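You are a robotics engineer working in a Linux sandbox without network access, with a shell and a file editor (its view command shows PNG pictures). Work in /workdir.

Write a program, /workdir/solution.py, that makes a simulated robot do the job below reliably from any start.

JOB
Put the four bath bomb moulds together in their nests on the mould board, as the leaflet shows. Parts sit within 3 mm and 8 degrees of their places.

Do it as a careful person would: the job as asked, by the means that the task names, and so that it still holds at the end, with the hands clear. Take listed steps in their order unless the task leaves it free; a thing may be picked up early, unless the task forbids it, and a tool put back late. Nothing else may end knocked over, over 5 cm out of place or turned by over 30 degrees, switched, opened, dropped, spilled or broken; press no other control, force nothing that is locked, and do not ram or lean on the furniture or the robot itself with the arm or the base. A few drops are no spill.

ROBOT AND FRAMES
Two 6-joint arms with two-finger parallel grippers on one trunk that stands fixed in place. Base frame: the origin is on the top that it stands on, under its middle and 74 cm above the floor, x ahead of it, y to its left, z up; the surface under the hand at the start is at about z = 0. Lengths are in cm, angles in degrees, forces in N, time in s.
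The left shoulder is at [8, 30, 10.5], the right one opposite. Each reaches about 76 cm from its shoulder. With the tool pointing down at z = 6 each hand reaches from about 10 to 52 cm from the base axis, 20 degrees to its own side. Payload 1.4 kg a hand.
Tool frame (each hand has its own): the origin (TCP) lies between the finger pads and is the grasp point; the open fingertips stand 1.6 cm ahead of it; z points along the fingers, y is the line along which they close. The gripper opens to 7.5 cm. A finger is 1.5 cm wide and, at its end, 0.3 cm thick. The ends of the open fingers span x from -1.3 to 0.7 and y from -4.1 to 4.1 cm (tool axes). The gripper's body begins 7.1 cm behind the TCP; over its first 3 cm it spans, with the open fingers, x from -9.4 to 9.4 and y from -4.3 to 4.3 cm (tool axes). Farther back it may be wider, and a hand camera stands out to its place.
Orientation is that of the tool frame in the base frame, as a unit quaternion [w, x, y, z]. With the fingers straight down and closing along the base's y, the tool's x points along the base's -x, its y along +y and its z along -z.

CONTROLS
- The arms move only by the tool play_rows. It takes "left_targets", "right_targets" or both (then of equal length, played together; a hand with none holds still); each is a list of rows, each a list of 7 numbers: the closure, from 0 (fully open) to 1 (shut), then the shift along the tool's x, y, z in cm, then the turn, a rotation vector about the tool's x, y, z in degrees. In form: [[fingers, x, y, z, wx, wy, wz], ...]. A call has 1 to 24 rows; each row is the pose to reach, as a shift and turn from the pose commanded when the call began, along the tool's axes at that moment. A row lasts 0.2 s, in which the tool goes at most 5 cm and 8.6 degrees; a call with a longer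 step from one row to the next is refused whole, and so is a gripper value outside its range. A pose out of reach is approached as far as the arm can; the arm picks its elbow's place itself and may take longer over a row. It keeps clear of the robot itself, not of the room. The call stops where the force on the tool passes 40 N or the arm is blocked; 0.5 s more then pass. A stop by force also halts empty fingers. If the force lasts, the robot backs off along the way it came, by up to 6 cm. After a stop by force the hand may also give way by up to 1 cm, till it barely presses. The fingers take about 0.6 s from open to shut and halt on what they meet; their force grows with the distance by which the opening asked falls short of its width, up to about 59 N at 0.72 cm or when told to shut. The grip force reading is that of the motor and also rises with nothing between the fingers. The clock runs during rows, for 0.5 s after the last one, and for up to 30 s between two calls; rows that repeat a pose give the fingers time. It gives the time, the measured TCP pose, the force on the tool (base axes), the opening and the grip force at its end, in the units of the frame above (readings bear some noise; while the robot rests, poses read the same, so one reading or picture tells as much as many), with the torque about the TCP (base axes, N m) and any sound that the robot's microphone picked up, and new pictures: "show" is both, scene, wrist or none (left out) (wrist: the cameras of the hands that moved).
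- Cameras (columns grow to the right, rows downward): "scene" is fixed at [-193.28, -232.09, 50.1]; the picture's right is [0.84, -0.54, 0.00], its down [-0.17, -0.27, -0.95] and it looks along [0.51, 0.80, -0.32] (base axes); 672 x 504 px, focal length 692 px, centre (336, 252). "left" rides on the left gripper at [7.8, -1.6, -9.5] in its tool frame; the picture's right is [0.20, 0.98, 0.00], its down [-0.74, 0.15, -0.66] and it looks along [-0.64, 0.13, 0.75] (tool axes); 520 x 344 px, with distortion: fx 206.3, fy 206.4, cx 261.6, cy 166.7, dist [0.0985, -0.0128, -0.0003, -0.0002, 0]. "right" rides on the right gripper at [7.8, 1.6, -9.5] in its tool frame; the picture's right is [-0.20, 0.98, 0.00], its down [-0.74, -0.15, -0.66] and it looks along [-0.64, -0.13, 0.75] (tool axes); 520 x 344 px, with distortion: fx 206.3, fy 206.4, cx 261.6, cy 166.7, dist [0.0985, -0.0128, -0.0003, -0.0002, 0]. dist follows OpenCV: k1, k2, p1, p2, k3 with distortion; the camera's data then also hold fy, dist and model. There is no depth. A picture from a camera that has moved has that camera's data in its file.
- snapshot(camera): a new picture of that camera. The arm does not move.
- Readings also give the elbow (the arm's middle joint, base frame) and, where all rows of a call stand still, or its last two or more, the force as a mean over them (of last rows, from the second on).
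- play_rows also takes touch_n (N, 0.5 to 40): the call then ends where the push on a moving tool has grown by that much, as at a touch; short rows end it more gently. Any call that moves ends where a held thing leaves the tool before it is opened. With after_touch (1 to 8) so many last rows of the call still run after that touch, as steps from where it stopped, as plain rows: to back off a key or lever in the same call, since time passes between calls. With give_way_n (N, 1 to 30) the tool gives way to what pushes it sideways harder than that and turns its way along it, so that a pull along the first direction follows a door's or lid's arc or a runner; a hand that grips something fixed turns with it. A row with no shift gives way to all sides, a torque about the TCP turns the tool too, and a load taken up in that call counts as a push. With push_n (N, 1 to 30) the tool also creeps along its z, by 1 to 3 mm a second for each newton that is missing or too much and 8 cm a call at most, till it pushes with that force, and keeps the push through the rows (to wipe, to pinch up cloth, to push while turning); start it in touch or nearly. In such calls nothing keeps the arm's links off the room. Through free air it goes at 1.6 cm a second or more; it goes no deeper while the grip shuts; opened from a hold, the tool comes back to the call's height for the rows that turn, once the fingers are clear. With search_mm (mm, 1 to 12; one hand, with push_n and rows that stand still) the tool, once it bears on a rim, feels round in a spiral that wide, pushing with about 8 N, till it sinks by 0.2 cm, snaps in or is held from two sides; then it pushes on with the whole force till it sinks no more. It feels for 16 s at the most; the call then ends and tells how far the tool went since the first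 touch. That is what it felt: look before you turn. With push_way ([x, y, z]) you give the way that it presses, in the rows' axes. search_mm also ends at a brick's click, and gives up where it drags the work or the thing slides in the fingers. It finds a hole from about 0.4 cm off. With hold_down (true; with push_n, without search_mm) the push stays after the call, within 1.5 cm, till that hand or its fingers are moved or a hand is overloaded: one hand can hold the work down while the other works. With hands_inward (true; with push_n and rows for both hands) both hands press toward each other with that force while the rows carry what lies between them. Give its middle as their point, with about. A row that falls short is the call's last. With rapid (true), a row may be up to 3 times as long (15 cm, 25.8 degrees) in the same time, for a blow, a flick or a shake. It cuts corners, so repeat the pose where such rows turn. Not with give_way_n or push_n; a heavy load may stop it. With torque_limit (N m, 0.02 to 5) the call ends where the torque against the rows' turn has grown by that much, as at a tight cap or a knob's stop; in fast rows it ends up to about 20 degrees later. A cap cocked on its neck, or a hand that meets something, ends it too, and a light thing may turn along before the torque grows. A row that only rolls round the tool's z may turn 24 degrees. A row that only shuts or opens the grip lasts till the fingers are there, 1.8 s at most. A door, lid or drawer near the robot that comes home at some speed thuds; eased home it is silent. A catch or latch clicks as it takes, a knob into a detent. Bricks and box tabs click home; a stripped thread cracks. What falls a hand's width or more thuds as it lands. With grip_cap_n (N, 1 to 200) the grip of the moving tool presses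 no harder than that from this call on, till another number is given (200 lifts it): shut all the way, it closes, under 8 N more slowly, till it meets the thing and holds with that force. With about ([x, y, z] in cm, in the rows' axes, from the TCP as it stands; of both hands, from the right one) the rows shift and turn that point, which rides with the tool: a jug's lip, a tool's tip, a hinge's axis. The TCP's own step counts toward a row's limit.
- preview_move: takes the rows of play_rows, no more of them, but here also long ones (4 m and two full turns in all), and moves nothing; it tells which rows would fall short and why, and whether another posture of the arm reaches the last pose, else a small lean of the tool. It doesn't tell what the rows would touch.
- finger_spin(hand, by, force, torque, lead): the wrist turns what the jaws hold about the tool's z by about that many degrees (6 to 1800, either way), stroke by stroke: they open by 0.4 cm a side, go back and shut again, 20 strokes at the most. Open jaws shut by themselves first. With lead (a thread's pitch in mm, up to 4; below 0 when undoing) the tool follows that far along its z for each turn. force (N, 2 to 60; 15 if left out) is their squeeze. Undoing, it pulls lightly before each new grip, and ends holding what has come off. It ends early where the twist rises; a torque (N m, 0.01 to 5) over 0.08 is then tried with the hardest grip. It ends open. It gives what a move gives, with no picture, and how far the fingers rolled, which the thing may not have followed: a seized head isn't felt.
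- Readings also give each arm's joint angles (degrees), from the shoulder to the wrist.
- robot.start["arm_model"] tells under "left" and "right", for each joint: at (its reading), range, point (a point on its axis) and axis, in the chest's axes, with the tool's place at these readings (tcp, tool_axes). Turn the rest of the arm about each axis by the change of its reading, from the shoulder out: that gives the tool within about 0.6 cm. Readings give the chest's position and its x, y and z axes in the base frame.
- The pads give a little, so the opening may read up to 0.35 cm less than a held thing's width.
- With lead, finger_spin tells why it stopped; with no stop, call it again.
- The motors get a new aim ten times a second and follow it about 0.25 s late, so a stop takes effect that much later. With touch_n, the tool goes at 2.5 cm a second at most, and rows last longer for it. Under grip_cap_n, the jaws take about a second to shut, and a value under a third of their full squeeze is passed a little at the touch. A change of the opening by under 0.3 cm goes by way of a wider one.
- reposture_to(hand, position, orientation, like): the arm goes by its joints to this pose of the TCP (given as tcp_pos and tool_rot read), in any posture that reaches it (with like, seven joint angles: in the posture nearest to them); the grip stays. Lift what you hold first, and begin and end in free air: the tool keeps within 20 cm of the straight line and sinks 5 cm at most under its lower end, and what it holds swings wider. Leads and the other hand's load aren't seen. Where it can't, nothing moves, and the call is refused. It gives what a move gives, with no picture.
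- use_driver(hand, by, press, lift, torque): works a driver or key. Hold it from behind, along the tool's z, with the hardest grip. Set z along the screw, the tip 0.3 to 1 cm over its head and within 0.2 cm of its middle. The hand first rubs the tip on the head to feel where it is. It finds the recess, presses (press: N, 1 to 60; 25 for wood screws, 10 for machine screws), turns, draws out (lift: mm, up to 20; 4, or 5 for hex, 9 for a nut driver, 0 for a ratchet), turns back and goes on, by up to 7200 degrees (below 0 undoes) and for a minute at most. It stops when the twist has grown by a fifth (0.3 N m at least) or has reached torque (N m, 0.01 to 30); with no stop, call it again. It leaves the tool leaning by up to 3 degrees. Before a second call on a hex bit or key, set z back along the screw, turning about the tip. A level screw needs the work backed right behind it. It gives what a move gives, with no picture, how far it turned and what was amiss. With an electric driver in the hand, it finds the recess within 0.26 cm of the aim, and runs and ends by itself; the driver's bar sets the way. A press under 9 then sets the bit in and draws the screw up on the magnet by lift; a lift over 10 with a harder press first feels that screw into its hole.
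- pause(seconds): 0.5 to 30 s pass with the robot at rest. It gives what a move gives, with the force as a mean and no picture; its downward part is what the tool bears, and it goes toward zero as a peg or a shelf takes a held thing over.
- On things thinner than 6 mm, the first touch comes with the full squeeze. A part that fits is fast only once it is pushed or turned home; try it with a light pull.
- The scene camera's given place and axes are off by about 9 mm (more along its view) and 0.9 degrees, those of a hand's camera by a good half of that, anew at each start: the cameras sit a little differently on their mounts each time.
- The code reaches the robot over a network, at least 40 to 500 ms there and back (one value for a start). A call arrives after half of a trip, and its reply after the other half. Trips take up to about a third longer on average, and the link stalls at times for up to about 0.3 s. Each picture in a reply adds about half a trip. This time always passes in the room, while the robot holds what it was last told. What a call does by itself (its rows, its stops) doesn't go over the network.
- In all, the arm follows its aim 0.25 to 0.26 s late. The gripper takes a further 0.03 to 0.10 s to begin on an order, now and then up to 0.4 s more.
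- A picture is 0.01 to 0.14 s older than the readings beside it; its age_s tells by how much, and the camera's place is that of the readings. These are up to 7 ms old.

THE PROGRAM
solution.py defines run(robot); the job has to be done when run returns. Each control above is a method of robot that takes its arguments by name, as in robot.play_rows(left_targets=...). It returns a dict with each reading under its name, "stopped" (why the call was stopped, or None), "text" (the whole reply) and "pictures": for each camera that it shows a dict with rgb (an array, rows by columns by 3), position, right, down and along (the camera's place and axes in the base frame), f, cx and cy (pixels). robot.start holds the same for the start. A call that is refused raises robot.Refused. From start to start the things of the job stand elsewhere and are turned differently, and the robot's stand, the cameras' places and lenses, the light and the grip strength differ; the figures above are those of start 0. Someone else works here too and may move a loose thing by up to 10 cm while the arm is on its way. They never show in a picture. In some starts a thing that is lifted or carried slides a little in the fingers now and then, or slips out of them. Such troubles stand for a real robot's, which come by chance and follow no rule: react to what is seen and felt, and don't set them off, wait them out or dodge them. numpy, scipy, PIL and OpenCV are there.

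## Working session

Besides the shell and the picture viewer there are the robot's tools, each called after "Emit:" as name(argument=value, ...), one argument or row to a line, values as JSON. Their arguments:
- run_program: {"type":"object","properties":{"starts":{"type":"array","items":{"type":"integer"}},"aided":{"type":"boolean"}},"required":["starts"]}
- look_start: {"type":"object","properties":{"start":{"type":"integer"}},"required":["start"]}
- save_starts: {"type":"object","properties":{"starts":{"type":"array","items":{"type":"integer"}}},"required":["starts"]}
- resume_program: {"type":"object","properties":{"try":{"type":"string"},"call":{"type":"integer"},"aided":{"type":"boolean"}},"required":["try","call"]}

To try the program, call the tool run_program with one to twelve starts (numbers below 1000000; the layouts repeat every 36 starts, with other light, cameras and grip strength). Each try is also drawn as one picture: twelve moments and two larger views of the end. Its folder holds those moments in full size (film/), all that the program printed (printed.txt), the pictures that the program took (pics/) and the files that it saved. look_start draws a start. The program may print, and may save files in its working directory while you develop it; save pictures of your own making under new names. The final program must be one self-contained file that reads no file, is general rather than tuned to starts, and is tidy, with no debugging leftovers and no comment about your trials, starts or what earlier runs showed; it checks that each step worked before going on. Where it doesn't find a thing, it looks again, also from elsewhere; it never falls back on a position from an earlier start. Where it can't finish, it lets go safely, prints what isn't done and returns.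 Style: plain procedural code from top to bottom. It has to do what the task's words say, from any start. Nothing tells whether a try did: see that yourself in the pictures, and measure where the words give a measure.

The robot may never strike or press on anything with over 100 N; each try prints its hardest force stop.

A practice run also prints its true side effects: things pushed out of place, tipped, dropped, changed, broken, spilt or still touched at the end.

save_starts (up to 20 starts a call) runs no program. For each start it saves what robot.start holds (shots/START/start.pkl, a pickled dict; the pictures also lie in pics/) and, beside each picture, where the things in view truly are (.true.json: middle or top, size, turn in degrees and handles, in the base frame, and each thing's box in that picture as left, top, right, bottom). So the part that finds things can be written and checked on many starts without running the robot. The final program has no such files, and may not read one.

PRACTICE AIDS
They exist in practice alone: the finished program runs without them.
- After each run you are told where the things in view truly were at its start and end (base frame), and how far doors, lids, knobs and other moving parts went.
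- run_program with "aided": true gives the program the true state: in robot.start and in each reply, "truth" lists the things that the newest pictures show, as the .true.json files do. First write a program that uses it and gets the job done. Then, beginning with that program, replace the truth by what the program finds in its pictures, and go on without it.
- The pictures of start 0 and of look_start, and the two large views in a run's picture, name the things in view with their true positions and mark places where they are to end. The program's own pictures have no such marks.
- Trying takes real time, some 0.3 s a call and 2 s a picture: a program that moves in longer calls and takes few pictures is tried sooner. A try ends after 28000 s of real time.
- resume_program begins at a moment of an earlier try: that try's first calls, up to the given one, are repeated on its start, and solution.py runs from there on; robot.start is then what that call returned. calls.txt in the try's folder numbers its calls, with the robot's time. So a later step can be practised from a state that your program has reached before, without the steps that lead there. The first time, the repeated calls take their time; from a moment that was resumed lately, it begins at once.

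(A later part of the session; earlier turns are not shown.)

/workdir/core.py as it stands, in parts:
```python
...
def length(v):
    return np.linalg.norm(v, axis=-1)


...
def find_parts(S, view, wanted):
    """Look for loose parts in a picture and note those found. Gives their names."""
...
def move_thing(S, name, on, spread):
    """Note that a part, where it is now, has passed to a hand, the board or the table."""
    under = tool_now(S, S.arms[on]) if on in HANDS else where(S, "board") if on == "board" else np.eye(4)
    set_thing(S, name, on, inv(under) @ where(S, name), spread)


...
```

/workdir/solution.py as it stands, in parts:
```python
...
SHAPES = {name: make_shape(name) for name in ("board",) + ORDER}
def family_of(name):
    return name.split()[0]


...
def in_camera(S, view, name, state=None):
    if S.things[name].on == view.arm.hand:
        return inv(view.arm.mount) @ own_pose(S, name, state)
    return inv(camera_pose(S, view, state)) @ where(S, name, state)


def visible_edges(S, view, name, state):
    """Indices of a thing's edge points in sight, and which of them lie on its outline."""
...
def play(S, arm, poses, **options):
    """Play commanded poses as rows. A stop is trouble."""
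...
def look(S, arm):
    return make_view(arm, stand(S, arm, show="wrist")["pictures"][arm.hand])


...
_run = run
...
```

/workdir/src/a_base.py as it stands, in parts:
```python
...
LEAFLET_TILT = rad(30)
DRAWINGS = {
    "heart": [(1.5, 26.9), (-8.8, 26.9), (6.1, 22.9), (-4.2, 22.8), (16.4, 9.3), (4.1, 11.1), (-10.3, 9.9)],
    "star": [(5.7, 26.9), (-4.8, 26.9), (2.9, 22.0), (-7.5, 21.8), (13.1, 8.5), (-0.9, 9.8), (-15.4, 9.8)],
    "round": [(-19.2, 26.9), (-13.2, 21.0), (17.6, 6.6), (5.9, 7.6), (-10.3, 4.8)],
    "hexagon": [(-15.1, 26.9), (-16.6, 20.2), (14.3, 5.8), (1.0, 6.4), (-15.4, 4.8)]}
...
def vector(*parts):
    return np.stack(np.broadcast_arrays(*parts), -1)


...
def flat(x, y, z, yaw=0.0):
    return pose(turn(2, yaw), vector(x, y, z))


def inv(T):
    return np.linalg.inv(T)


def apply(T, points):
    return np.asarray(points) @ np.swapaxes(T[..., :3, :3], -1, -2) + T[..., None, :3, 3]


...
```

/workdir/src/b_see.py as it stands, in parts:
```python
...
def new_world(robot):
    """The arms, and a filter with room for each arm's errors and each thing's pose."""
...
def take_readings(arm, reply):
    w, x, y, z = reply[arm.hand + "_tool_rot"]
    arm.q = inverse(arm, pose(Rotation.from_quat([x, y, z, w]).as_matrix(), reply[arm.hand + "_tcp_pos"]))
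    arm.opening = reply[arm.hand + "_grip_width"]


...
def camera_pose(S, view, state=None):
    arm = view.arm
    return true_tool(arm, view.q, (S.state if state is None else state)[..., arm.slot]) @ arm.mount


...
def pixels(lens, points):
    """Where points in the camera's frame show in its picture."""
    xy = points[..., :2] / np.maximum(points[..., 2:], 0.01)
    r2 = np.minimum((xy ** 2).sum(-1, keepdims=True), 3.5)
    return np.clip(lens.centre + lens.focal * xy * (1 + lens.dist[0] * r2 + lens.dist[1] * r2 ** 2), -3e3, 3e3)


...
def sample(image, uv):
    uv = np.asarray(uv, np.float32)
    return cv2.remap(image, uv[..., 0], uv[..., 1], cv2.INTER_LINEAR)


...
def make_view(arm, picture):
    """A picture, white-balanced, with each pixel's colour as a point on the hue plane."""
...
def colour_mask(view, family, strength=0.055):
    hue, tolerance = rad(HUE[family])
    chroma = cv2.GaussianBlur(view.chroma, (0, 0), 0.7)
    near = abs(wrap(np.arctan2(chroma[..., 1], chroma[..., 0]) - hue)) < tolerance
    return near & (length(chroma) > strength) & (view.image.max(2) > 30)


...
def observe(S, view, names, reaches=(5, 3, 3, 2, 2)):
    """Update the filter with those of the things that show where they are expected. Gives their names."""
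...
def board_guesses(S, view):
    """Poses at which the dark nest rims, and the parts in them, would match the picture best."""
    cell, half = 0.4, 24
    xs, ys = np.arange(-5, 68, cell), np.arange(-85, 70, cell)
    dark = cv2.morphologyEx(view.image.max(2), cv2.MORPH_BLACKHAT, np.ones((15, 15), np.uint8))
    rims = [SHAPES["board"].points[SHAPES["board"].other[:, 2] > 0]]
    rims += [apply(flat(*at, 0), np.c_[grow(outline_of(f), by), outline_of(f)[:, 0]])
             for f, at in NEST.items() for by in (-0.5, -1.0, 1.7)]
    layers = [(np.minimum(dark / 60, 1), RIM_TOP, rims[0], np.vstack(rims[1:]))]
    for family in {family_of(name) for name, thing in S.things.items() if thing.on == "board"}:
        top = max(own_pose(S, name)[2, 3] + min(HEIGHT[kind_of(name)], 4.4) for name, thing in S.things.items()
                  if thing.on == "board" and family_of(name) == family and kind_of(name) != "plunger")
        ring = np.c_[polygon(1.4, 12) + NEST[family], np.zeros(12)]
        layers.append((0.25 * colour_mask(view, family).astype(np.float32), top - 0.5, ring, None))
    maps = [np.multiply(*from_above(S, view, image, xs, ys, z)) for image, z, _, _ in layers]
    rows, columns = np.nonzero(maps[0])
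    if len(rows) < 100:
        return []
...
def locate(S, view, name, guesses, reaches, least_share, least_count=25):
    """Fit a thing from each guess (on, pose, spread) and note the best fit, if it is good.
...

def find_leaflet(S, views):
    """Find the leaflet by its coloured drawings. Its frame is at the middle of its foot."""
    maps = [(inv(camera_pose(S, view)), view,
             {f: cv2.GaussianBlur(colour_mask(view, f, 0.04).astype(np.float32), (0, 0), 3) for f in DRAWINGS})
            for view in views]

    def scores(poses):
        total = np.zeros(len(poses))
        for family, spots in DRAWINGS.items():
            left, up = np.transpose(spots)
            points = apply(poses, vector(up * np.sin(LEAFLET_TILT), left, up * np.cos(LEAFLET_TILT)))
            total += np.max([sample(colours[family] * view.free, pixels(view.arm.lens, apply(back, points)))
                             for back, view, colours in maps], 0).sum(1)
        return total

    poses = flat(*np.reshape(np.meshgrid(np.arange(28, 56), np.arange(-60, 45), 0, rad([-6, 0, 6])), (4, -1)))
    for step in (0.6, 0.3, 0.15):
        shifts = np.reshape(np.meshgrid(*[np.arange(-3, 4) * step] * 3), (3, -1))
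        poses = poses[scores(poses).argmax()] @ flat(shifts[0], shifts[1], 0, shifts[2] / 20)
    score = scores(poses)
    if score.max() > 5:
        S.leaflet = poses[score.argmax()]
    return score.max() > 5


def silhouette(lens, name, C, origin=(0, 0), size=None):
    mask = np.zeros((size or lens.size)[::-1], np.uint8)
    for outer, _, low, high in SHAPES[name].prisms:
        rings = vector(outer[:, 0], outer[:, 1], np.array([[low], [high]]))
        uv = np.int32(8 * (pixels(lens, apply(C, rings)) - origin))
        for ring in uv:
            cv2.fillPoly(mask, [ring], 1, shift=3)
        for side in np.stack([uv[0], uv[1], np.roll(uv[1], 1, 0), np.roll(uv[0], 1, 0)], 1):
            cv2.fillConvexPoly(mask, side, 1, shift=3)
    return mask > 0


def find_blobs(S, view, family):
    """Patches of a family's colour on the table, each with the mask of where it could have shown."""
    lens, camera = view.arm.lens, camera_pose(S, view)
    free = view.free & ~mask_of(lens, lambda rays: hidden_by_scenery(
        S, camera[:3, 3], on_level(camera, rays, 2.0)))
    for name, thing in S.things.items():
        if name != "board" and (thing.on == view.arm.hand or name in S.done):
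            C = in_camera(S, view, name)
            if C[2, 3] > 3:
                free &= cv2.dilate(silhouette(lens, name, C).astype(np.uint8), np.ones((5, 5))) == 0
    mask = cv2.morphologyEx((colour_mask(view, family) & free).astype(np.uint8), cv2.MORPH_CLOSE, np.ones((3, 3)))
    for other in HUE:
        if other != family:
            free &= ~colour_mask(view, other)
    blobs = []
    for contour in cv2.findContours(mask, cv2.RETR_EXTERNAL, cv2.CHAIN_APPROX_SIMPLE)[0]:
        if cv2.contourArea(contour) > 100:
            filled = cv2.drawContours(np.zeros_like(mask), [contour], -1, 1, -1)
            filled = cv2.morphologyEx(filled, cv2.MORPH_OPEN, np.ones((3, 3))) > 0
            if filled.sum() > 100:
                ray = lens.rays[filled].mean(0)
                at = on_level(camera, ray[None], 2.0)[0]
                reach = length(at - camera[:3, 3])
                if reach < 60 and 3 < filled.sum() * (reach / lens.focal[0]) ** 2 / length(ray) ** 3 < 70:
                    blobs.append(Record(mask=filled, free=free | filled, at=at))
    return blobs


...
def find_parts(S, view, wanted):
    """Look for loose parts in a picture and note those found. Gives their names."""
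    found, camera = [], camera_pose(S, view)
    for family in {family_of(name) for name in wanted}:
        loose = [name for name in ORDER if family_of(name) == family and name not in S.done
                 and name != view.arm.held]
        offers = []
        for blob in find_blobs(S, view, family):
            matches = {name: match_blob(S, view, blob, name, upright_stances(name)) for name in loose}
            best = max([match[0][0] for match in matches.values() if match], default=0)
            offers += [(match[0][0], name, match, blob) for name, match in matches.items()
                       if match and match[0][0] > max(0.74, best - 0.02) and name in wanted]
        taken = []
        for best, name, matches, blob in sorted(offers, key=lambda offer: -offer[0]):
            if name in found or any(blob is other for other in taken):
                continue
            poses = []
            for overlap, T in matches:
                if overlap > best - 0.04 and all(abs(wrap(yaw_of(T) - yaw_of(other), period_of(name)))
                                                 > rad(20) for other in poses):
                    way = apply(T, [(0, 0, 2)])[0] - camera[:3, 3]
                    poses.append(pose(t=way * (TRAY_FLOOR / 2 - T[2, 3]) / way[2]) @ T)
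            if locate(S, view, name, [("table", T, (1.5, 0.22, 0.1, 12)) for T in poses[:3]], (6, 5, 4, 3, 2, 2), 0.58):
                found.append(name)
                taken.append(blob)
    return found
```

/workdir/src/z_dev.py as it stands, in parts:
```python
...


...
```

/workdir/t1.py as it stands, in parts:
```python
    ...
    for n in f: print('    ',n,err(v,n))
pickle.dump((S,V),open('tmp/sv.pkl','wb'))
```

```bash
    if see_part(S, plan.arm, name) and is_seated(S, name):
        S.done.append(name)


def run(robot):
    S = new_world(robot)
    survey(S)
    study_board(S)
    for view in S.views:
        find_parts(S, view, ORDER)
    missing = [name for name in ORDER if name not in S.things]
    if missing:
        search_parts(S, missing)
    find_leaflet(S, S.views)
    for name in ORDER:
        for _ in range(3):
            if name not in S.done:
                put_in_place(S, name)
    for arm in S.arms.values():
        park(S, arm)
E
python3 - <<'E'
s=open('a_base.py').read()
s=s.replace('''    """A step did not work out."""
''','''    """A step did not work out."""


class Lost(Trouble):
    """A thing is no longer where it was."""
''')
open('a_base.py','w').write(s)
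s=open('b_see.py').read()
s=s.replace("leaflet=None, done=[])","leaflet=None, done=[],\n               failed=[], shunned=[])")
open('b_see.py','w').write(s)
E
cat > z_dev.py <<'E'


# ================================================================ development hooks
import pickle, time, sys, traceback
np.set_printoptions(precision=2, suppress=True, linewidth=200)
DEV = Record(log=None, calls=[], truth={}, S=None, t0=time.time(), n=0, fits=[], fresh=set())


def say(*a):
    print('[%d]' % len(DEV.calls), *a, file=DEV.log, flush=True)


class Proxy:
    def __init__(self, robot):
        self.r, self.start, self.Refused = robot, robot.start, robot.Refused
        self.note(robot.start)

    def note(self, reply):
        if reply.get('pictures'):
            DEV.fresh = set()
        for t in reply.get('truth') or []:
            DEV.truth[t['name']] = t
            DEV.fresh.add(t['name'])

    def __getattr__(self, name):
        def call(**k):
            try:
                reply = getattr(self.r, name)(**k)
            except self.Refused as e:
                DEV.calls.append((name, k, str(e)))
                say('REFUSED', name, e)
                raise
            keep = dict(reply)
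            keep['pictures'] = {c: dict(p, rgb=cv2.imencode('.png', p['rgb'])[1]) for c, p in (reply.get('pictures') or {}).items()}
            keep['aim'] = {h: a.aim for h, a in DEV.S.arms.items()}
            DEV.calls.append((name, k, keep))
            self.note(reply)
            if reply.get('stopped'):
                say('STOPPED', reply['stopped'])
            for line in reply['text'].split('\n'):
                if 'sound' in line or 'heard' in line or 'short' in line:
                    say('TEXT', line[:200])
            return reply
        return call


def true_pose(name):
    key = 'mould board' if name == 'board' else name.replace(' ', ' mould ')
    t = DEV.truth.get(key)
    if not t or key not in DEV.fresh:
        return None
    T = flat(*t['centre'][:2], t['foot_top_z'][0], rad(t['yaw']))
    return T @ flat(0, -.15, 0) if 'star' in name else T


def compare(S, name):
    W = true_pose(name)
    if W is None or name not in S.things:
        return ''
    E = where(S, name)
    if S.things[name].on != 'table' and true_pose('board') is not None:
        W, E = inv(true_pose('board')) @ W, inv(where(S, 'board')) @ E
    return 'err %s' % np.r_[E[:3, 3] - W[:3, 3], np.degrees(wrap(yaw_of(E) - yaw_of(W), period_of(name))) * ('round' not in name)]


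def hook(name, after=None, before=None):
    f = globals()[name]

    def g(*a, **k):
        if before:
            before(*a, **k)
        r = f(*a, **k)
        if after:
            after(r, *a, **k)
        return r
    globals()[name] = g


def fits():
    r = DEV.fits[-3:]
    DEV.fits = []
    return ' | '.join(r)


def short(n):
    return n if n == 'board' else n[:3] + n.split()[1][0]


def rel(S, name):
    T = inv(where(S, 'board') @ seat_of(name)[0]) @ where(S, name)
    return 'rel %s' % np.r_[T[:3, 3], np.degrees([tilt_of(T), wrap(yaw_of(T), period_of(name))])]


hook('new_world', lambda r, *a: setattr(DEV, 'S', r))
hook('fit_edges', lambda r, *a: DEV.fits.append('s%d ' % r.surprise + ' '.join('%s %d/%.2f' % (short(n), *v) for n, v in r.fits.items())))
hook('find_board', lambda r, S, v: say('find_board', v.arm.hand, r, compare(S, 'board'), fits()))
hook('find_leaflet', lambda r, S, v: say('leaflet', r, r and (S.leaflet[:2, 3], round(np.degrees(yaw_of(S.leaflet)), 1))))
hook('find_parts', lambda r, S, v, w: say('find_parts', [(short(n), where(S, n)[:3, 3], compare(S, n)) for n in r] if len(w) == 1 else [short(n) for n in r], fits() if len(w) == 1 else fits()[:0]))
hook('observe', lambda r, S, v, names, *a: say('  observe', [short(n) for n in names if n not in r] or '', compare(S, names[-1]), rel(S, names[-1]) if len(names) > 1 else '', fits()))
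hook('see_load', lambda r, S, arm, v: say('  load', arm.held, 'w %.2f/%.2f' % (arm.opening, arm.width), fits()))
hook('plan_move', lambda r, S, name: say('PLAN', name, r.arm.hand, 'cost %.2f' % r.cost, 'polar', to_polar(r.arm, where(S, name) @ GRASPS[name].poses[r.grasp])[:5] * [57.3, 1, 1, 57.3, 57.3], 'rest', None if r.rest is None else r.rest[:2, 3]))
hook('is_seated', lambda r, S, name: say('SEATED' if r else 'NOT SEATED', name, rel(S, name)))
hook('search', before=lambda *a: say('SEARCH'))
_run = run


def run(robot):
    DEV.log = open('log.txt', 'w')
    DEV.calls, DEV.t0 = [], time.time()
    try:
        _run(Proxy(robot))
    except Exception:
        say(traceback.format_exc())
        print(traceback.format_exc()[-400:])
    S = DEV.S
    print('done', len(S.done), 'calls', len(DEV.calls), 'real', round(time.time() - DEV.t0), 'cpu', round(time.process_time()))
    for h, arm in S.arms.items():
        say(h, np.degrees(S.state[arm.slot][:9]), S.state[arm.slot][9:12], np.degrees(S.state[arm.slot][12:15]))
    pickle.dump(dict(start=robot.start, calls=DEV.calls), open('calls.pkl', 'wb'))
E
cd .. && cat > mk.sh <<'E'
#!/bin/bash
cd /workdir
cat src/a_base.py src/b_see.py src/c_move.py src/d_job.py > core.py
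cat core.py src/z_dev.py > solution.py
python3 -c "import solution"
E
chmod +x mk.sh && export OMP_NUM_THREADS=1 OPENBLAS_NUM_THREADS=1 && ./mk.sh && python3 t1.py 9 | cut -c1-150 | sed -n '4,26p;100,125p'
```

```text
left [-0.33 -0.02  0.05 -0.3   0.24  0.37]
right [0.21 0.   0.7  0.32 0.06 0.25]
right True [ 1.3   0.09  0.   -1.43] [(1, (347, 0.98))] 0.2
right True [ 1.45 -0.2   0.   -0.34] [(1, (289, 1.0)), (2, (289, 1.0))] 0.2
right True [ 2.02 -0.28  0.   -0.  ] [(0, (320, 0.99)), (6, (320, 0.99))] 0.2
right True [ 2.13 -0.49  0.    0.13] [(0, (284, 0.98)), (1, (284, 0.98))] 0.2
right True [ 2.15 -0.49  0.    0.14] [(0, (273, 0.98)), (0, (273, 0.98))] 0.2
right True [ 2.24 -0.48 -0.   -0.12] [(0, (271, 0.98)), (6, (271, 0.99))] 0.2
right True [ 2.29 -0.57 -0.   -0.18] [(0, (227, 0.97)), (0, (227, 0.97))] 0.2
right False [ 2.29 -0.57 -0.   -0.18] [(1, (455, 0.1)), (4, (486, 0.12)), (5, (446, 0.15)), (1, (472, 0.11)), (1, (232, 0.19))] 0.3
right True [ 2.18 -0.56 -0.   -0.3 ] [(0, (205, 0.98)), (3, (205, 0.98))] 0.2
right False [ 2.18 -0.56 -0.   -0.3 ] [(10, (312, 0.13)), (3, (450, 0.26)), (4, (388, 0.19)), (4, (346, 0.18)), (3, (363, 0.17))] 0.3
right True [ 2.   -0.45 -0.   -0.1 ] [(1, (419, 0.2)), (4, (233, 0.25)), (2, (469, 0.26)), (0, (206, 0.97)), (2, (206, 0.97))] 0.3
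right True [ 1.96 -0.42 -0.   -0.02] [(2, (433, 0.21)), (1, (199, 0.97)), (2, (199, 0.97))] 0.2
right True [ 2.3  -0.6  -0.   -0.44] [(4, (212, 0.96)), (5, (212, 0.97))] 0.2
right True [ 2.25 -0.55 -0.   -0.43] [(10, (301, 0.19)), (8, (223, 0.26)), (1, (434, 0.32)), (7, (510, 0.13)), (1, (203, 0.96)), (5, (203, 0.96))] 0.3
left True [ 0.86  0.73 -0.    2.14] [(0, (284, 0.98)), (5, (285, 0.98))] 0.2
left True [0.81 0.82 0.   2.29] [(1, (272, 0.98)), (11, (272, 0.98))] 0.2
left True [0.85 0.78 0.   2.15] [(0, (271, 0.99)), (3, (271, 0.99))] 0.2
left True [0.85 0.74 0.   2.25] [(6, (312, 0.98)), (13, (313, 0.98))] 0.2
left True [0.91 0.7  0.   2.05] [(1, (263, 0.98)), (6, (263, 0.98))] 0.2
left True [1.03 0.6  0.   1.74] [(0, (280, 0.98)), (7, (280, 0.98))] 0.2
True [43.59  0.31  0.  ] 6.445775195221761 2.402543306350708
     heart sleeve [1.6  0.44 0.09 1.46]
     star base [ 1.43  0.52 -0.05  1.6 ]
     hexagon cup [1.77 0.31 0.24 1.18]
50 board 0.2 []
52 board 0.4 [(2, (187, 0.65)), (2, (187, 0.67)), (0, (54, 0.72)), (5, (52, 0.65))]
     star sleeve [0.25 1.92 0.28 1.58]
     star base [ 1.44  0.54 -0.05  1.71]
54 board 0.4 [(2, (155, 0.83)), (5, (156, 0.85)), (1, (156, 0.79))]
     hexagon plunger [0.12 1.47 0.13 1.12]
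56 home 0.5 [(3, (71, 0.93)), (3, (71, 0.92)), (3, (189, 0.72)), (3, (189, 0.69)), (0, (28, 0.79)), (2, (138, 0.83)), (3, (137, 0.8))]
     round cup [ -0.22   1.17   0.19 -10.  ]
     star sleeve [0.24 1.95 0.21 1.6 ]
     star base [-3.83 64.79 -0.17 33.74]
     hexagon plunger [0.05 1.45 0.15 1.2 ]
58 home 0.4 [(1, (112, 0.87)), (5, (112, 0.84)), (1, (188, 0.76)), (2, (188, 0.76)), (3, (151, 0.84)), (3, (150, 0.86))]
     round plunger [0.59 0.62 0.21 3.  ]
     star sleeve [0.13 1.99 0.19 1.71]
     hexagon plunger [-0.02  1.48  0.16  1.24]
60 star mould sleeve 0.3 [(4, (221, 0.83)), (20, (222, 0.82))]
     star sleeve [-0.17  2.12  0.1   2.09]
62 star mould sleeve 0.3 [(2, (183, 0.69)), (13, (168, 0.66))]
     star sleeve [-0.14  2.    0.1   2.05]
64 star mould plunger 0.4 [(4, (146, 0.85)), (16, (148, 0.81))]
     hexagon plunger [-0.15  1.4   0.11  1.35]
66 hexagon mould plunger 0.4 [(1, (193, 0.78)), (3, (192, 0.78)), (5, (81, 0.69)), (3, (81, 0.72))]
     star sleeve [-0.09  1.93  0.09  1.96]
```

```bash
cd /workdir/src && python3 - <<'E'
s=open('b_see.py').read()
a=s.index('def find_leaflet(');b=s.index('def silhouette(')
s=s[:a]+'''def find_leaflet(S, views):
    """Find the leaflet by its coloured drawings. Its frame is at the middle of its foot."""
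    maps = [(inv(camera_pose(S, view)), view.arm.lens, view.free.astype(np.float32),
             {f: cv2.GaussianBlur(colour_mask(view, f, 0.04).astype(np.float32), (0, 0), 3) for f in DRAWINGS})
            for view in views if camera_pose(S, view)[0, 2] > 0.2]

    def scores(poses):
        total = 0
        for family, spots in DRAWINGS.items():
            left, up = np.transpose(spots)
            points = apply(poses, vector(up * np.sin(LEAFLET_TILT), left, up * np.cos(LEAFLET_TILT)))
            colour, shown = 0, 0.3
            for back, lens, free, colours in maps:
                uv = pixels(lens, apply(back, points))
                colour, shown = colour + sample(colours[family] * free, uv), shown + sample(free, uv)
            total = total + (colour / shown).sum(1)
        return total

    best = S.leaflet
    if best is None:
        poses = flat(*np.reshape(np.meshgrid(np.arange(28, 56, 1.5), np.arange(-60, 45, 1.2), 0, 0), (4, -1)))
        best = poses[scores(poses).argmax()]
    for step in (0.8, 0.5, 0.25):
        x, y, yaw = np.reshape(np.meshgrid(*[np.arange(-3, 4) * step] * 3), (3, -1))
        poses = best @ flat(x, y, 0, yaw / 20)
        best = poses[scores(poses).argmax()]
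    if scores(best[None])[0] < 3.5:
        return False
    S.leaflet = best
    return True


'''+s[b:]
s=s.replace('''                    blobs.append(Record(mask=filled, free=free | filled, at=at))''','''                    rim = cv2.dilate(np.pad(filled, 2).astype(np.uint8), np.ones((5, 5))) > np.pad(filled, 2)
                    blobs.append(Record(mask=filled, free=free | filled, whole=np.pad(free, 2)[rim].mean()))''')
s=s.replace('''        for blob in find_blobs(S, view, family):
''','''        for blob in find_blobs(S, view, family):
            if blob.whole < (0.85 if len(wanted) > 1 else 0.5):
                continue
''')
s=s.replace('''            if locate(S, view, name, [("table", T, (1.5, 0.22, 0.1, 12)) for T in poses[:3]], (6, 5, 4, 3, 2, 2), 0.58):
''','''            guesses = [("table", T, (1.5, 0.22, 0.1, 12)) for T in poses[:3]]
            if locate(S, view, name, guesses, (6, 5, 4, 3, 2, 2), 0.58, 35):
''')
open('b_see.py','w').write(s)
E
cd .. && export OMP_NUM_THREADS=1 OPENBLAS_NUM_THREADS=1 && ./mk.sh && python3 t1.py 9 > tmp/o.txt; sed -n 26p tmp/o.txt; grep -E "^     " tmp/o.txt | sed 's/\[/ /;s/\]//' | awk '($3^2+$4^2>9)' | head; grep -cE "^     " tmp/o.txt
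```

```text
True [44.46  2.85  0.  ] -1.2891550390443522 2.187899351119995
52
```

Emit:
run_program(
  starts=[9],
  aided=true,
)

```text
start 9: the program ran to its end; ended at 351 s after 179 calls; force stops 0; side effects: none; picture: runs/007_start9/film.png
truly, at the start (base frame, cm): mould board middle [33.4, 1.0, 0.9], turned -90.0 degrees; heart mould base middle [15.0, 31.8, 0.7], turned -109.0 degrees; heart mould sleeve middle [26.7, -29.4, 2.6], turned -50.0 degrees; heart mould plunger middle [12.3, -11.5, 2.7], turned 15.0 degrees; star mould base middle [35.2, -22.9, 1.1], turned -33.0 degrees; star mould sleeve middle [51.7, 29.8, 2.2], turned 8.0 degrees; star mould plunger middle [31.6, 40.0, 2.7], turned -145.0 degrees; round mould plunger middle [16.0, -3.3, 2.7], turned 117.0 degrees; hexagon mould cup middle [31.7, -41.4, 2.2], turned -5.0 degrees; hexagon mould plunger middle [35.7, 28.2, 3.1], turned 56.0 degrees; sleeve pan middle [32.4, 24.5, 0.6], turned -90.0 degrees; plunger pan middle [32.4, -22.5, 0.6], turned -90.0 degrees; red hose plug middle [37.2, 46.0, 4.5], turned -90.0 degrees; blue hose plug middle [37.2, 51.5, 4.5], turned -90.0 degrees; mould leaflet middle [52.9, 1.0, 13.3], turned -90.0 degrees; red air hose middle [24.1, 55.0, 1.1]
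truly, at the end (base frame, cm): mould board middle [33.4, 1.0, 0.9], turned -90.0 degrees; heart mould base middle [15.0, 31.8, 0.7], turned -109.0 degrees; heart mould sleeve middle [26.7, -29.4, 2.6], turned -50.0 degrees; heart mould plunger middle [12.3, -11.5, 2.7], turned 15.0 degrees; star mould sleeve middle [51.7, 29.8, 2.2], turned 8.0 degrees; star mould plunger middle [31.6, 40.0, 2.7], turned -145.0 degrees; round mould cup middle [26.0, 32.2, 2.6], turned 10.0 degrees; round mould plunger middle [16.0, -3.3, 2.7], turned 117.0 degrees; hexagon mould cup middle [31.7, -41.4, 2.2], turned -5.0 degrees; hexagon mould plunger middle [35.7, 28.2, 3.1], turned 56.0 degrees; sleeve pan middle [32.4, 24.5, 0.6], turned -90.0 degrees; red air hose middle [24.1, 55.0, 1.1]; red hose plug middle [37.2, 46.0, 4.5], turned -90.0 degrees; blue air hose middle [27.6, 55.5, 1.5]; plunger pan middle [32.4, -22.5, 0.6], turned -90.0 degrees; yellow air hose middle [26.4, 72.5, 1.4]
e 1120, in creep
    play(S, arm, start @ nudge(np.minimum(np.arange(1, count + 2) / count, 1)[:, None] * step))
    ~~~~^^^^^^^^^^^^^^^^^^^^^^^^^^^^^^^^^^^^^^^^^^^^^^^^^^^^^^^^^^^^^^^^^^^^^^^^^^^^^^^^^^^^^^^
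  File "solution.py", line 1056, in play
    raise Trouble("the %s arm stopped: %s" % (arm.hand, reply["stopped"] or "it fell short"))
<run_path>.Trouble: the left arm stopped: it fell short

done 0 calls 179 real 467 cpu 34
```

```bash
cd /workdir && wc -l core.py && cut -c1-210 runs/007_start9/log.txt | grep -v "^ *File\|^ *[~^]"; tail -3 runs/007_start9/calls.txt | cut -c1-200
```

```text
1618 core.py
[30] find_board left False  s7 board 431/0.14 | s2 board 510/0.19 | s3 board 476/0.17
[30] find_board left False  s0 board 515/0.18 | s4 board 254/0.15 | s4 board 247/0.22
[30] find_board left True err [ 1.08 -0.08 -0.    2.42] s0 board 507/0.99
[30] find_board left True err [ 0.46 -0.   -0.    0.77] s2 board 468/1.00 | s3 board 468/1.00
[30] find_board left True err [ 0.56 -0.02 -0.    0.75] s3 board 418/1.00 | s4 board 417/1.00
[30] find_board right False err [ 0.56 -0.02 -0.    0.75] s3 board 498/0.11 | s24 board 430/0.11 | s8 board 281/0.09
[30] find_board right False err [ 0.56 -0.02 -0.    0.75] s0 board 410/0.15 | s3 board 514/0.09 | s0 board 422/0.08
[30] find_board right True err [ 0.49 -0.05 -0.    0.63] s3 board 450/0.38 | s1 board 448/0.98 | s1 board 446/0.99
[30] find_board right True err [ 0.88  0.48 -0.    1.33] s0 board 489/1.00 | s5 board 488/1.00
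[30] find_board right True err [ 0.95  0.78 -0.    1.44] s1 board 451/1.00 | s7 board 450/1.00
[30] leaflet True (array([43.25,  2.17]), np.float64(2.3))
[33] find_board left True err [ 0.96  0.78 -0.    1.41] s1 board 512/0.99 | s4 board 512/0.99
[35] find_board left True err [ 0.97  0.78 -0.    1.38] s0 board 514/1.00 | s1 board 514/1.00
[37] find_board left True err [ 0.99  0.77 -0.    1.36] s0 board 519/1.00 | s1 board 519/1.00
[42] find_board right True err [0.98 0.76 0.   1.35] s0 board 513/0.99 | s2 board 512/1.00
[44] find_board right True err [0.95 0.75 0.   1.3 ] s0 board 492/0.97 | s1 board 492/0.96
[46] find_board right True err [0.96 0.75 0.   1.31] s0 board 509/0.98 | s0 board 509/0.98
[46] leaflet True (array([44.06,  1.95]), np.float64(1.4))
[46] find_parts ['stap'] 
[46] find_parts ['hexp', 'stap'] 
[46] find_parts ['hexp', 'stap'] 
[46] find_parts ['hexp', 'roup', 'heap', 'stas'] 
[46] find_parts ['roup', 'heas', 'stab'] 
[46] find_parts [] 
[46] find_parts ['hexc'] 
[46] find_parts ['hexc', 'stab'] 
[46] find_parts ['heab', 'stab'] 
[46] find_parts ['roup'] 
[46] find_parts ['stab'] 
[46] find_parts ['roup', 'heas', 'heap', 'stab'] 
[46] find_parts ['stas', 'stab'] 
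[46] find_parts ['heap'] 
[46] find_parts [] 
[46] find_parts ['hexc', 'stab'] 
[46] SEARCH
[48] find_parts ['hexc', 'stab'] 
[51] find_parts ['hexp', 'roup', 'heap', 'stas'] 
[54] find_parts ['hexc'] 
[57] find_parts ['hexp', 'stas', 'stap'] 
[59] find_parts ['hexp', 'heap'] 
[61] find_parts ['hexc', 'heas', 'heap', 'stab'] 
[65] find_parts [] 
[68] find_parts ['hexp', 'rouc', 'heab'] 
[68] leaflet True (array([43.81,  1.94]), np.float64(1.4))
[68] PLAN star base right cost 0.30 polar [12.62 30.5   2.55  9.96 20.01] rest None
[72] find_parts [('stab', array([ 36.73, -22.86,   0.33]), 'err [ 1.61  0.17 -0.07  1.71]')] s1 stab 86/0.63 | s10 stab 84/0.65
[75]   observe  err [ 1.61  0.18 -0.06  1.74]  s2 stab 84/0.74
[78]   observe  err [ 1.61  0.18 -0.06  1.78]  s1 stab 83/0.70
[85]   load star base w 4.56/4.71 s0 stab 71/0.80 | s0 stab 70/0.77
[87]   observe  err [0.03 0.12 0.1  1.16] rel [0.09 0.02 5.09 0.55 0.16] s7 board 354/0.97 stab 71/0.76
[90]   observe  err [-0.03  0.11  0.07  1.22] rel [ 0.04 -0.18  1.36  0.76  0.22] s6 board 278/0.94 stab 71/0.77
[94]   observe  err [-0.06  0.14  0.1   0.91] rel [ 0.    0.05  1.69  0.1  -0.09] s0 board 286/0.95 stab 71/0.79
[98]   observe  err [-0.02  0.17  0.05  1.  ] rel [ 0.04 -0.03  0.64  0.23  0.  ] s3 board 264/0.89 stab 70/0.89
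[100]   observe  err [0.01 0.15 0.09 1.  ] rel [ 0.07  0.06  0.08  0.23 -0.  ] s5 board 256/0.88 stab 70/0.73
[104]   observe  err [ 0.11 -0.12  0.05  0.7 ] rel [ 0.17 -0.22 -0.06  1.5  -0.3 ] s7 board 291/0.86 stab 71/0.61
[104] NOT SEATED star base rel [ 0.17 -0.22 -0.06  1.5  -0.3 ]
[104] PLAN star base right cost 0.17 polar [39.91 41.24  3.46 -2.89 21.43] rest None
[107]   observe  err [ 0.14 -0.21  0.12  0.11] rel [ 0.2  -0.31  0.01  1.46 -0.89] s6 board 300/0.87 stab 65/0.80
[110]   observe  err [ 0.15 -0.23  0.14 -0.  ]  s2 stab 64/0.70
[113]   observe  err [ 0.15 -0.23  0.14  0.01]  s0 stab 63/0.81
[120]   load star base w 4.56/4.71 s2 stab 72/0.79 | s5 stab 74/0.80
[122]   observe  err [ 0.02  0.03  0.27 -0.09] rel [-0.02 -0.16  4.96  0.38 -0.09] s7 board 359/0.96 stab 74/0.74
[126]   observe  err [-0.01  0.08  0.18  0.89] rel [ 0.16 -0.11  1.37  0.53 -0.11] s4 board 289/0.96 stab 74/0.80
[129]   observe  err [-0.03  0.06  0.19 -0.11] rel [ 0.04 -0.03  1.58  0.09 -0.11] s1 board 295/0.96 stab 71/0.80
[133]   observe  err [-0.06  0.11  0.15 -0.05] rel [-0.    0.02  0.64  0.21 -0.05] s0 board 273/0.92 stab 74/0.76
[136]   observe  err [-0.05  0.05  0.08  0.08] rel [ 0.01 -0.04 -0.03  0.14  0.08] s1 board 259/0.88 stab 73/0.73
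[140]   observe  err [ 0.07 -0.23  0.09 -1.03] rel [ 0.13 -0.32 -0.02  1.08 -1.03] s6 board 311/0.87 stab 68/0.68
[140] NOT SEATED star base rel [ 0.13 -0.32 -0.02  1.08 -1.03]
[140] PLAN star base right cost 0.16 polar [40.1  41.21  3.51 -3.53 20.94] rest None
[143]   observe  err [ 0.12 -0.29  0.15 -0.87] rel [ 0.18 -0.38  0.04  1.02 -0.87] s2 board 303/0.86 stab 66/0.82
[146]   observe  err [ 0.13 -0.31  0.17 -0.81]  s1 stab 65/0.75
[149]   observe  err [ 0.12 -0.3   0.16 -0.73]  s1 stab 63/0.78
[155]   load star base w 4.56/4.71 s2 stab 74/0.77 | s6 stab 73/0.78
[157]   observe  err [0.01 0.04 0.2  0.82] rel [-0.12 -0.15  4.79  0.21 -0.18] s9 board 360/0.96 stab 74/0.73
[161]   observe  err [-0.06  0.13  0.1   0.19] rel [0.1  0.04 1.59 0.07 0.19] s0 board 296/0.96 stab 72/0.89
[165]   observe  err [-0.03  0.06  0.1   0.24] rel [ 0.04 -0.03  0.69  0.37  0.24] s1 board 275/0.91 stab 71/0.79
[168]   observe  err [-0.1   0.14  0.04  0.7 ] rel [ 0.06  0.05 -0.07  0.11 -0.3 ] s3 board 258/0.89 stab 71/0.75
[172]   observe  err [ 0.04 -0.16  0.07 -0.36] rel [ 0.2  -0.26 -0.04  1.21 -1.36] s6 board 308/0.88 stab 70/0.77
[172] NOT SEATED star base rel [ 0.2  -0.26 -0.04  1.21 -1.36]
[172] PLAN heart base left cost 5.11 polar [ 16.4    9.13   1.88 -75.27 -14.98] rest [17.5  18.94]
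[177] TEXT left hand out of reach, approached as far as the arm can: row 10 (row 10: the arm would meet the robot's body; short by 0.8 cm and 5.0 degrees)
[178] find_parts [('heab', array([14.36, 32.23, -0.23]), 'err [-0.64  0.43 -0.23  0.7 ]')] s0 heab 67/0.66 | s20 heab 75/0.63
[179] TEXT left hand out of reach, approached as far as the arm can: row 1 (row 1: the arm would meet the robot's body; short by 0.7 cm and 1.0 degrees)
[179] Traceback (most recent call last):
    _run(Proxy(robot))
    put_in_place(S, name)
    plan = pick(S, name)
    creep(S, arm, backed_off(where(S, name) @ G, rise), tolerance, 2)
    play(S, arm, start @ nudge(np.minimum(np.arange(1, count + 2) / count, 1)[:, None] * step))
    raise Trouble("the %s arm stopped: %s" % (arm.hand, reply["stopped"] or "it fell short"))
<run_path>.Trouble: the left arm stopped: it fell short

[179] left [ 1.91  0.6  -0.83  1.54 -0.41 -3.08  0.34 -0.45 -0.09] [ 0.03 -0.12 -0.04] [-0.11  0.05  0.11]
[179] right [ 1.02  0.39 -1.56 -1.65 -0.43  2.22  0.41 -0.3   0.44] [ 0.2  -0.06 -0.15] [-0.07 -0.14 -0.02]
177 348.3 s play_rows
178 349.3 s play_rows
179 350.7 s play_rows
```

```bash
cd /workdir && wc -l src/* && ls runs/007_start9 && cp solution.py runs/007_start9/src.py && cat > rp.py <<'E'
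# replay a recorded run offline; keeps snapshots of the world at every picture
import pickle,sys,copy,importlib.util,cv2,numpy as np,os,io
def load(path,name='sol'):
    sp=importlib.util.spec_from_file_location(name,path);m=importlib.util.module_from_spec(sp);sp.loader.exec_module(m);return m
class End(BaseException): pass
class Fake:
    class Refused(Exception): pass
    def __init__(s,D,stop): s.D=D;s.start=D['start'];s.i=0;s.stop=stop
    def __getattr__(s,name):
        def call(**k):
            if s.i>=min(len(s.D['calls']),s.stop): raise End
            n,kk,r=s.D['calls'][s.i];s.i+=1
            if n!=name or set(k)!=set(kk): print('diverged at',s.i,n,name);raise End
            if isinstance(r,str): raise s.Refused(r)
            r=dict(r);r['pictures']={c:dict(p,rgb=cv2.imdecode(p['rgb'],1)) for c,p in r['pictures'].items()}
            return r
        return call
def snap(S):
    T=copy.copy(S);T.robot=None;T.arms={h:copy.copy(a) for h,a in S.arms.items()};T.things=dict(S.things);T.state=S.state.copy();T.cov=S.cov.copy();T.done=list(S.done);T.views=list(S.views);T.failed=list(S.failed);return T
def replay(folder,stop=10**9,src=None,keep=None):
    m=load(src or folder+'/src.py');D=pickle.load(open(folder+'/calls.pkl','rb'));F=Fake(D,stop);shots={};cur=[]
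    m.DEV.log=io.StringIO();look=m.look;play=m.play
    def close():
        if cur: cur.pop().after=snap(m.DEV.S)
    def pl(*a,**k):
        close();return play(*a,**k)
    def lk(S,arm):
        v=look(S,arm)
        if keep is None or F.i in keep:
            r=m.Record(before=snap(S),view=copy.copy(v),truth=dict(m.DEV.truth),fresh=set(m.DEV.fresh));r.view.arm=r.before.arms[arm.hand];shots[F.i]=r;cur.append(r)
        return v
    m.look=lk;m.play=pl
    try: m._run(m.Proxy(F))
    except End: pass
    except Exception as e: print('ended',repr(e))
    close();return m,shots
def overlay(m,S,view,names=None,sc=4,box=None,about=None,marks=True):
    im=cv2.resize(view.rgb,None,fx=sc,fy=sc,interpolation=cv2.INTER_CUBIC);view=copy.copy(view);view.arm=S.arms[view.arm.hand]
    for n in names or S.things:
        if n not in S.things or not marks: continue
        k,o=m.visible_edges(S,view,n,S.state)
        for u,b in zip(m.pixels(view.arm.lens,m.apply(m.in_camera(S,view,n),m.SHAPES[n].points[k])),o):
            cv2.circle(im,tuple(int(round(x)) for x in (u+.5)*sc-.5),1,(0,255,0) if b else (0,128,255),-1)
    if box:
        c=m.pixels(view.arm.lens,m.apply(m.in_camera(S,view,about),[(0,0,1.5)]))[0]*sc
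        im=cv2.getRectSubPix(im,(box,box),(float(int(c[0])),float(int(c[1]))))
    return np.ascontiguousarray(im[::-1,::-1])
def sheet(ims,cols,fn='/workdir/tmp/m.png'):
    H=max(i.shape[0] for i in ims);W=max(i.shape[1] for i in ims)
    ims=[np.pad(i,((0,H-i.shape[0]),(0,W-i.shape[1]),(0,0))) for i in ims]
    while len(ims)%cols: ims.append(ims[0]*0)
    cv2.imwrite(fn,np.vstack([np.hstack(ims[i:i+cols]) for i in range(0,len(ims),cols)])[...,::-1])
E
export OMP_NUM_THREADS=1 OPENBLAS_NUM_THREADS=1; rm -f tmp/m.png; python3 - <<'E'
from rp import *
m,sh=replay('runs/007_start9',111)
print(list(sh))
sheet([overlay(m,sh[i].after,sh[i].view,['board','star base'],4,480,'star base') for i in(78,85,98,100,104,107)],3)
E
```

```text
  338 src/a_base.py
  554 src/b_see.py
  362 src/c_move.py
  364 src/d_job.py
  119 src/z_dev.py
 1737 total
calls.pkl
calls.txt
film
film.png
log.txt
pics
printed.txt
solution.py
diverged at 100 play_rows play_rows
[8, 10, 12, 14, 16, 20, 22, 24, 26, 28, 33, 35, 37, 42, 44, 46, 48, 51, 54, 57, 59, 61, 65, 68, 72, 75, 78, 85, 87, 90, 94, 98]Traceback (most recent call last):
  File "<stdin>", line 4, in <module>
KeyError: 100
```

View /workdir/tmp/m.png

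```text
The path /workdir/tmp/m.png does not exist. Please provide a valid path.
```

```bash
cd /workdir && rm runs/007_start9/src.py && python3 - <<'E'
s=open('rp.py').read()
s=s.replace("""            n,kk,r=s.D['calls'][s.i];s.i+=1
            if n!=name or set(k)!=set(kk): print('diverged at',s.i,n,name);raise End
""","""            n,kk,r=s.D['calls'][s.i]
            if n!=name or set(k)!=set(kk):
                print('diverged at',s.i+1)
                if 'show' in k:
                    while 'show' not in s.D['calls'][s.i][1]: s.i+=1
                else: s.i-=1
            n,kk,r=s.D['calls'][s.i];s.i+=1
""").replace("/src.py","/solution.py")
open('rp.py','w').write(s)
s=open('src/b_see.py').read()
s=s.replace('''for family in {family_of(name) for name in wanted}:''','''for family in sorted({family_of(name) for name in wanted}):''')
s=s.replace('''for family in {family_of(name) for name, thing in S.things.items() if thing.on == "board"}:''','''for family in sorted({family_of(name) for name, thing in S.things.items() if thing.on == "board"}):''')
open('src/b_see.py','w').write(s)
E
export OMP_NUM_THREADS=1 OPENBLAS_NUM_THREADS=1; rm -f tmp/m.png; python3 - <<'E'
from rp import *
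m,sh=replay('runs/007_start9',111)
sheet([overlay(m,sh[i].after,sh[i].view,['board','star base'],4,480,'star base') for i in(78,85,98,100,104,107)],3)
E
```

```text
diverged at 100
diverged at 100
diverged at 101
diverged at 101
diverged at 101
diverged at 101
ended Trouble('the star base is not between the fingers as it should be')Traceback (most recent call last):
  File "<stdin>", line 3, in <module>
KeyError: 107
```

View /workdir/tmp/m.png

```text
The path /workdir/tmp/m.png does not exist. Please provide a valid path.
```

```bash
cd /workdir && python3 - <<'E'
s=open('src/z_dev.py').read()
s=s.replace("""            try:
                reply = getattr""","""            if DEV.open is not None:
                DEV.shots[DEV.open]['after'], DEV.open = snap(DEV.S), None
            try:
                reply = getattr""")
s=s.replace("fresh=set())","fresh=set(), shots={}, open=None)")
s=s.replace("hook('new_world'","""def snap(S):
    return dict(things={n: dict(vars(t)) for n, t in S.things.items()}, state=S.state.copy(), cov=S.cov.copy(), done=list(S.done), leaflet=S.leaflet,
                arms={h: {k: v for k, v in vars(a).items() if k != 'lens'} for h, a in S.arms.items()})


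def looked(view, S, arm):
    DEV.open = len(DEV.calls)
    DEV.shots[DEV.open] = dict(hand=arm.hand, before=snap(S), after=snap(S), truth={k: DEV.truth[k] for k in DEV.fresh}, by=sys._getframe(2).f_code.co_name)


hook('look', looked)
hook('new_world'""")
s=s.replace("calls=DEV.calls)","calls=DEV.calls, shots=DEV.shots)").replace("DEV.calls, DEV.t0 = [], time.time()","DEV.calls, DEV.t0, DEV.shots, DEV.open, DEV.truth = [], time.time(), {}, None, {}")
open('src/z_dev.py','w').write(s)
open('rp.py','a').write('''
_R={}
def shot(m,folder,i,when='before'):
    """world and view at picture call i of a run, rebuilt with module m"""
    if folder not in _R:
        _R.clear();D=pickle.load(open(folder+'/calls.pkl','rb'));_R[folder]=D,m.new_world(m.Record(start=D['start']))
    D,S0=_R[folder];sh=D['shots'][i];d=sh[when];S=snap(S0)
    S.things={n:m.Record(**t) for n,t in d['things'].items()};S.state=d['state'].copy();S.cov=d['cov'].copy();S.done=list(d['done']);S.leaflet=d['leaflet']
    for h,a in S.arms.items(): vars(a).update(d['arms'][h])
    p=D['calls'][i-1][2]['pictures'][sh['hand']];v=m.make_view(S.arms[sh['hand']],dict(p,rgb=cv2.imdecode(p['rgb'],1)));v.truth=sh['truth'];v.by=sh['by']
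    return S,v
def run_of(folder): return pickle.load(open(folder+'/calls.pkl','rb'))
''')
E
export OMP_NUM_THREADS=1 OPENBLAS_NUM_THREADS=1; rm -f tmp/m.png; python3 - <<'E'
from rp import *
m,sh=replay('runs/007_start9',101)
ims=[overlay(m,sh[i].after,sh[i].view,['board','star base'],4,480,'star base') for i in(78,85,98,100)]
D=run_of('runs/007_start9');S=sh[100].after;arm=S.arms['right'];m.move_thing(S,'star base','board',(.15,.1,1.5,3));arm.held=None
r=D['calls'][103][2];m.take_readings(arm,r);p=r['pictures']['right'];v=m.make_view(arm,dict(p,rgb=cv2.imdecode(p['rgb'],1)))
m.observe(S,v,['board','star base']);print(m.rel(S,'star base'))
ims+=[overlay(m,S,v,['board','star base'],6,480,'star base'),overlay(m,S,v,['board','star base'],6,480,'star base',False)]
sheet(ims,3)
E
```

```text
diverged at 100
diverged at 100
diverged at 101
diverged at 101
diverged at 101
diverged at 101
ended Trouble('the star base is not between the fingers as it should be')
rel [ 0.21 -0.37  0.05  1.35 -1.1 ]
```

View /workdir/tmp/m.png

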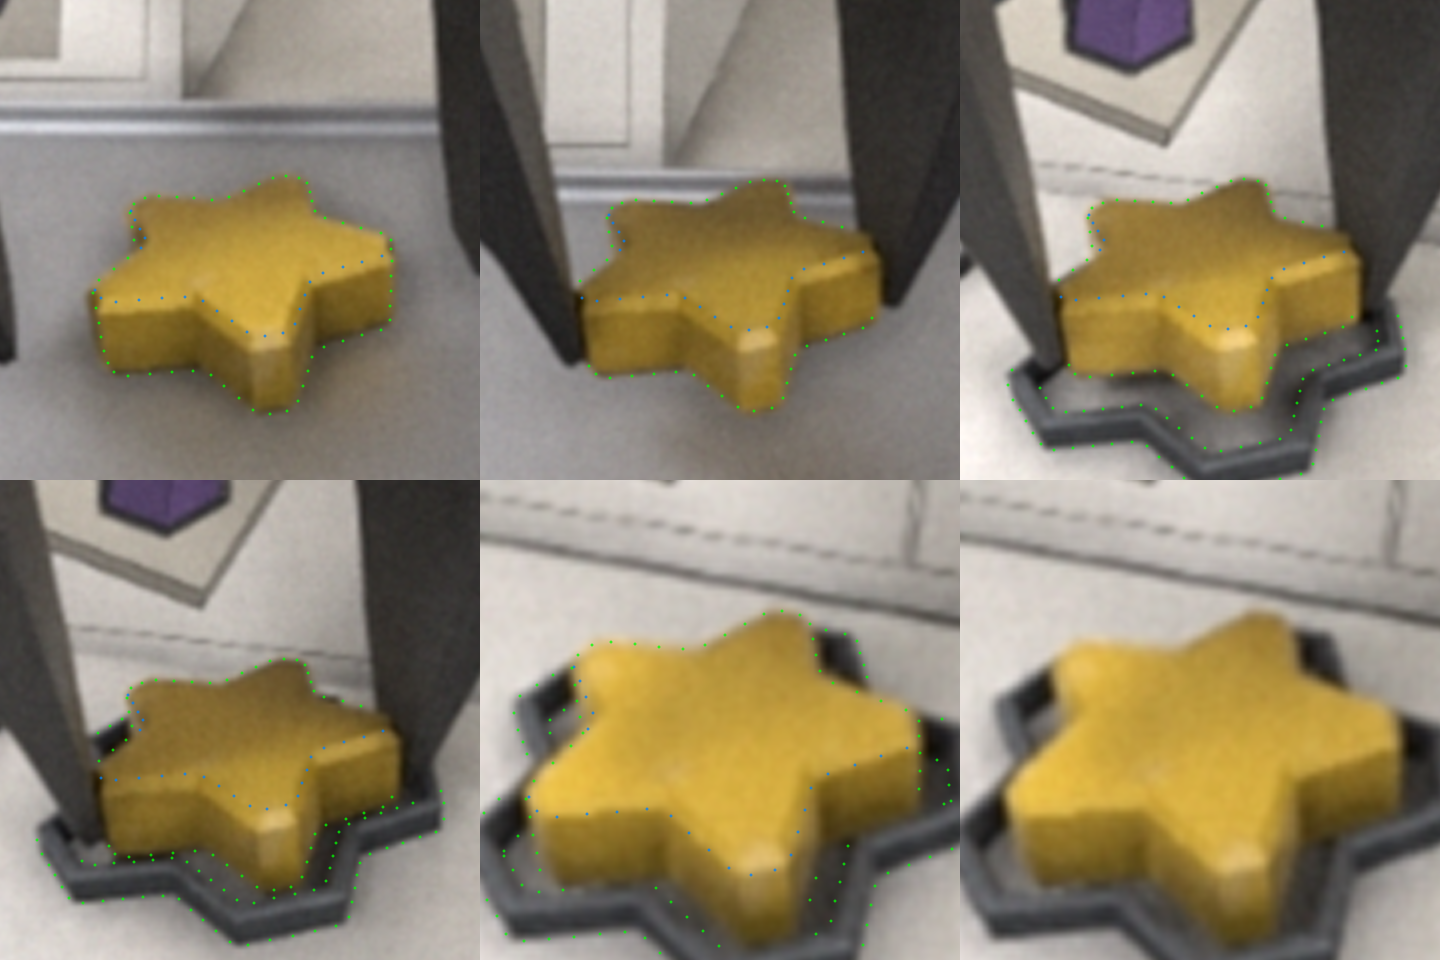

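```bash
cd /workdir && export OMP_NUM_THREADS=1 OPENBLAS_NUM_THREADS=1; rm -f tmp/m.png; python3 - <<'E'
from rp import *
import core
D=run_of('runs/007_start9')
for i in(78,85,98,100,104,107,136,140,168,172):
    print(i,[(t['centre'],t['size'],t['yaw'],t.get('tilt'),t['foot_top_z']) for t in D['calls'][i-1][2]['truth'] if t['name'] in('star mould base',)])
seen={}
for c in D['calls']:
    for t in c[2].get('truth') or []:
        if 'mould' in t['name']: seen.setdefault(t['name'],(t['size'],t['foot_top_z']))
print(seen)
from core import *
S,V=pickle.load(open('tmp/sv.pkl','rb'));ims=[]
for i,v in enumerate(V):
    if 'mould' in v.l['tag']:
        n=v.l['tag'].replace(' mould','')
        if n in [k for k,_ in ims]: continue
        if n in find_parts(S,v,[n]) and length(in_camera(S,v,n)[:3,3])<22: ims.append((n,overlay(core,S,v,[n],5,400,n,False)))
print([k for k,_ in ims]);sheet([i for _,i in ims],4)
E
```

```text
78 [([35.2, -22.9, 1.1], [4.7, 4.5, 1.4], -33.0, 0, [0.4, 1.8])]
85 [([35.3, -23.0, 2.8], [4.7, 4.5, 1.4], -33.0, 1, [2.1, 3.6])]
98 [([37.5, -3.3, 2.7], [4.7, 4.5, 1.4], -19.0, 1, [1.9, 3.4])]
100 [([37.6, -3.3, 2.1], [4.7, 4.5, 1.4], -19.0, 2, [1.3, 2.9])]
104 [([37.6, -3.3, 1.9], [4.7, 4.5, 1.4], -19.0, 0, [1.2, 2.6])]
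107 [([37.6, -3.3, 1.9], [4.7, 4.5, 1.4], -19.0, 0, [1.2, 2.6])]
136 [([37.6, -3.3, 2.0], [4.7, 4.5, 1.4], -18.0, 2, [1.2, 2.8])]
140 [([37.6, -3.3, 1.9], [4.7, 4.5, 1.4], -18.0, 0, [1.2, 2.6])]
168 [([37.6, -3.4, 2.0], [4.7, 4.5, 1.4], -19.0, 2, [1.2, 2.8])]
172 [([37.6, -3.4, 1.9], [4.7, 4.5, 1.4], -19.0, 0, [1.2, 2.6])]
{'mould board': ([17.6, 17.6, 1.7], [0.0, 1.7]), 'heart mould base': ([4.8, 4.3, 1.4], [0.0, 1.4]), 'heart mould sleeve': ([5.5, 5.1, 4.4], [0.4, 4.8]), 'heart mould plunger': ([4.8, 4.3, 5.4], [0.0, 5.4]), 'star mould base': ([4.7, 4.5, 1.4], [0.4, 1.8]), 'star mould sleeve': ([5.5, 5.3, 4.4], [0.0, 4.4]), 'star mould plunger': ([4.7, 4.5, 5.4], [0.0, 5.4]), 'round mould plunger': ([4.7, 4.7, 5.4], [0.0, 5.4]), 'hexagon mould cup': ([5.8, 5.1, 4.4], [0.0, 4.4]), 'hexagon mould plunger': ([5.0, 4.3, 5.4], [0.4, 5.8]), 'mould leaflet': ([42.0, 19.3, 26.5], [0.0, 26.5]), 'round mould cup': ([5.4, 5.4, 4.4], [0.4, 4.8])}
['heart sleeve', 'heart plunger', 'star base', 'round plunger', 'hexagon cup', 'star sleeve', 'star plunger', 'hexagon plunger', 'round cup']
```

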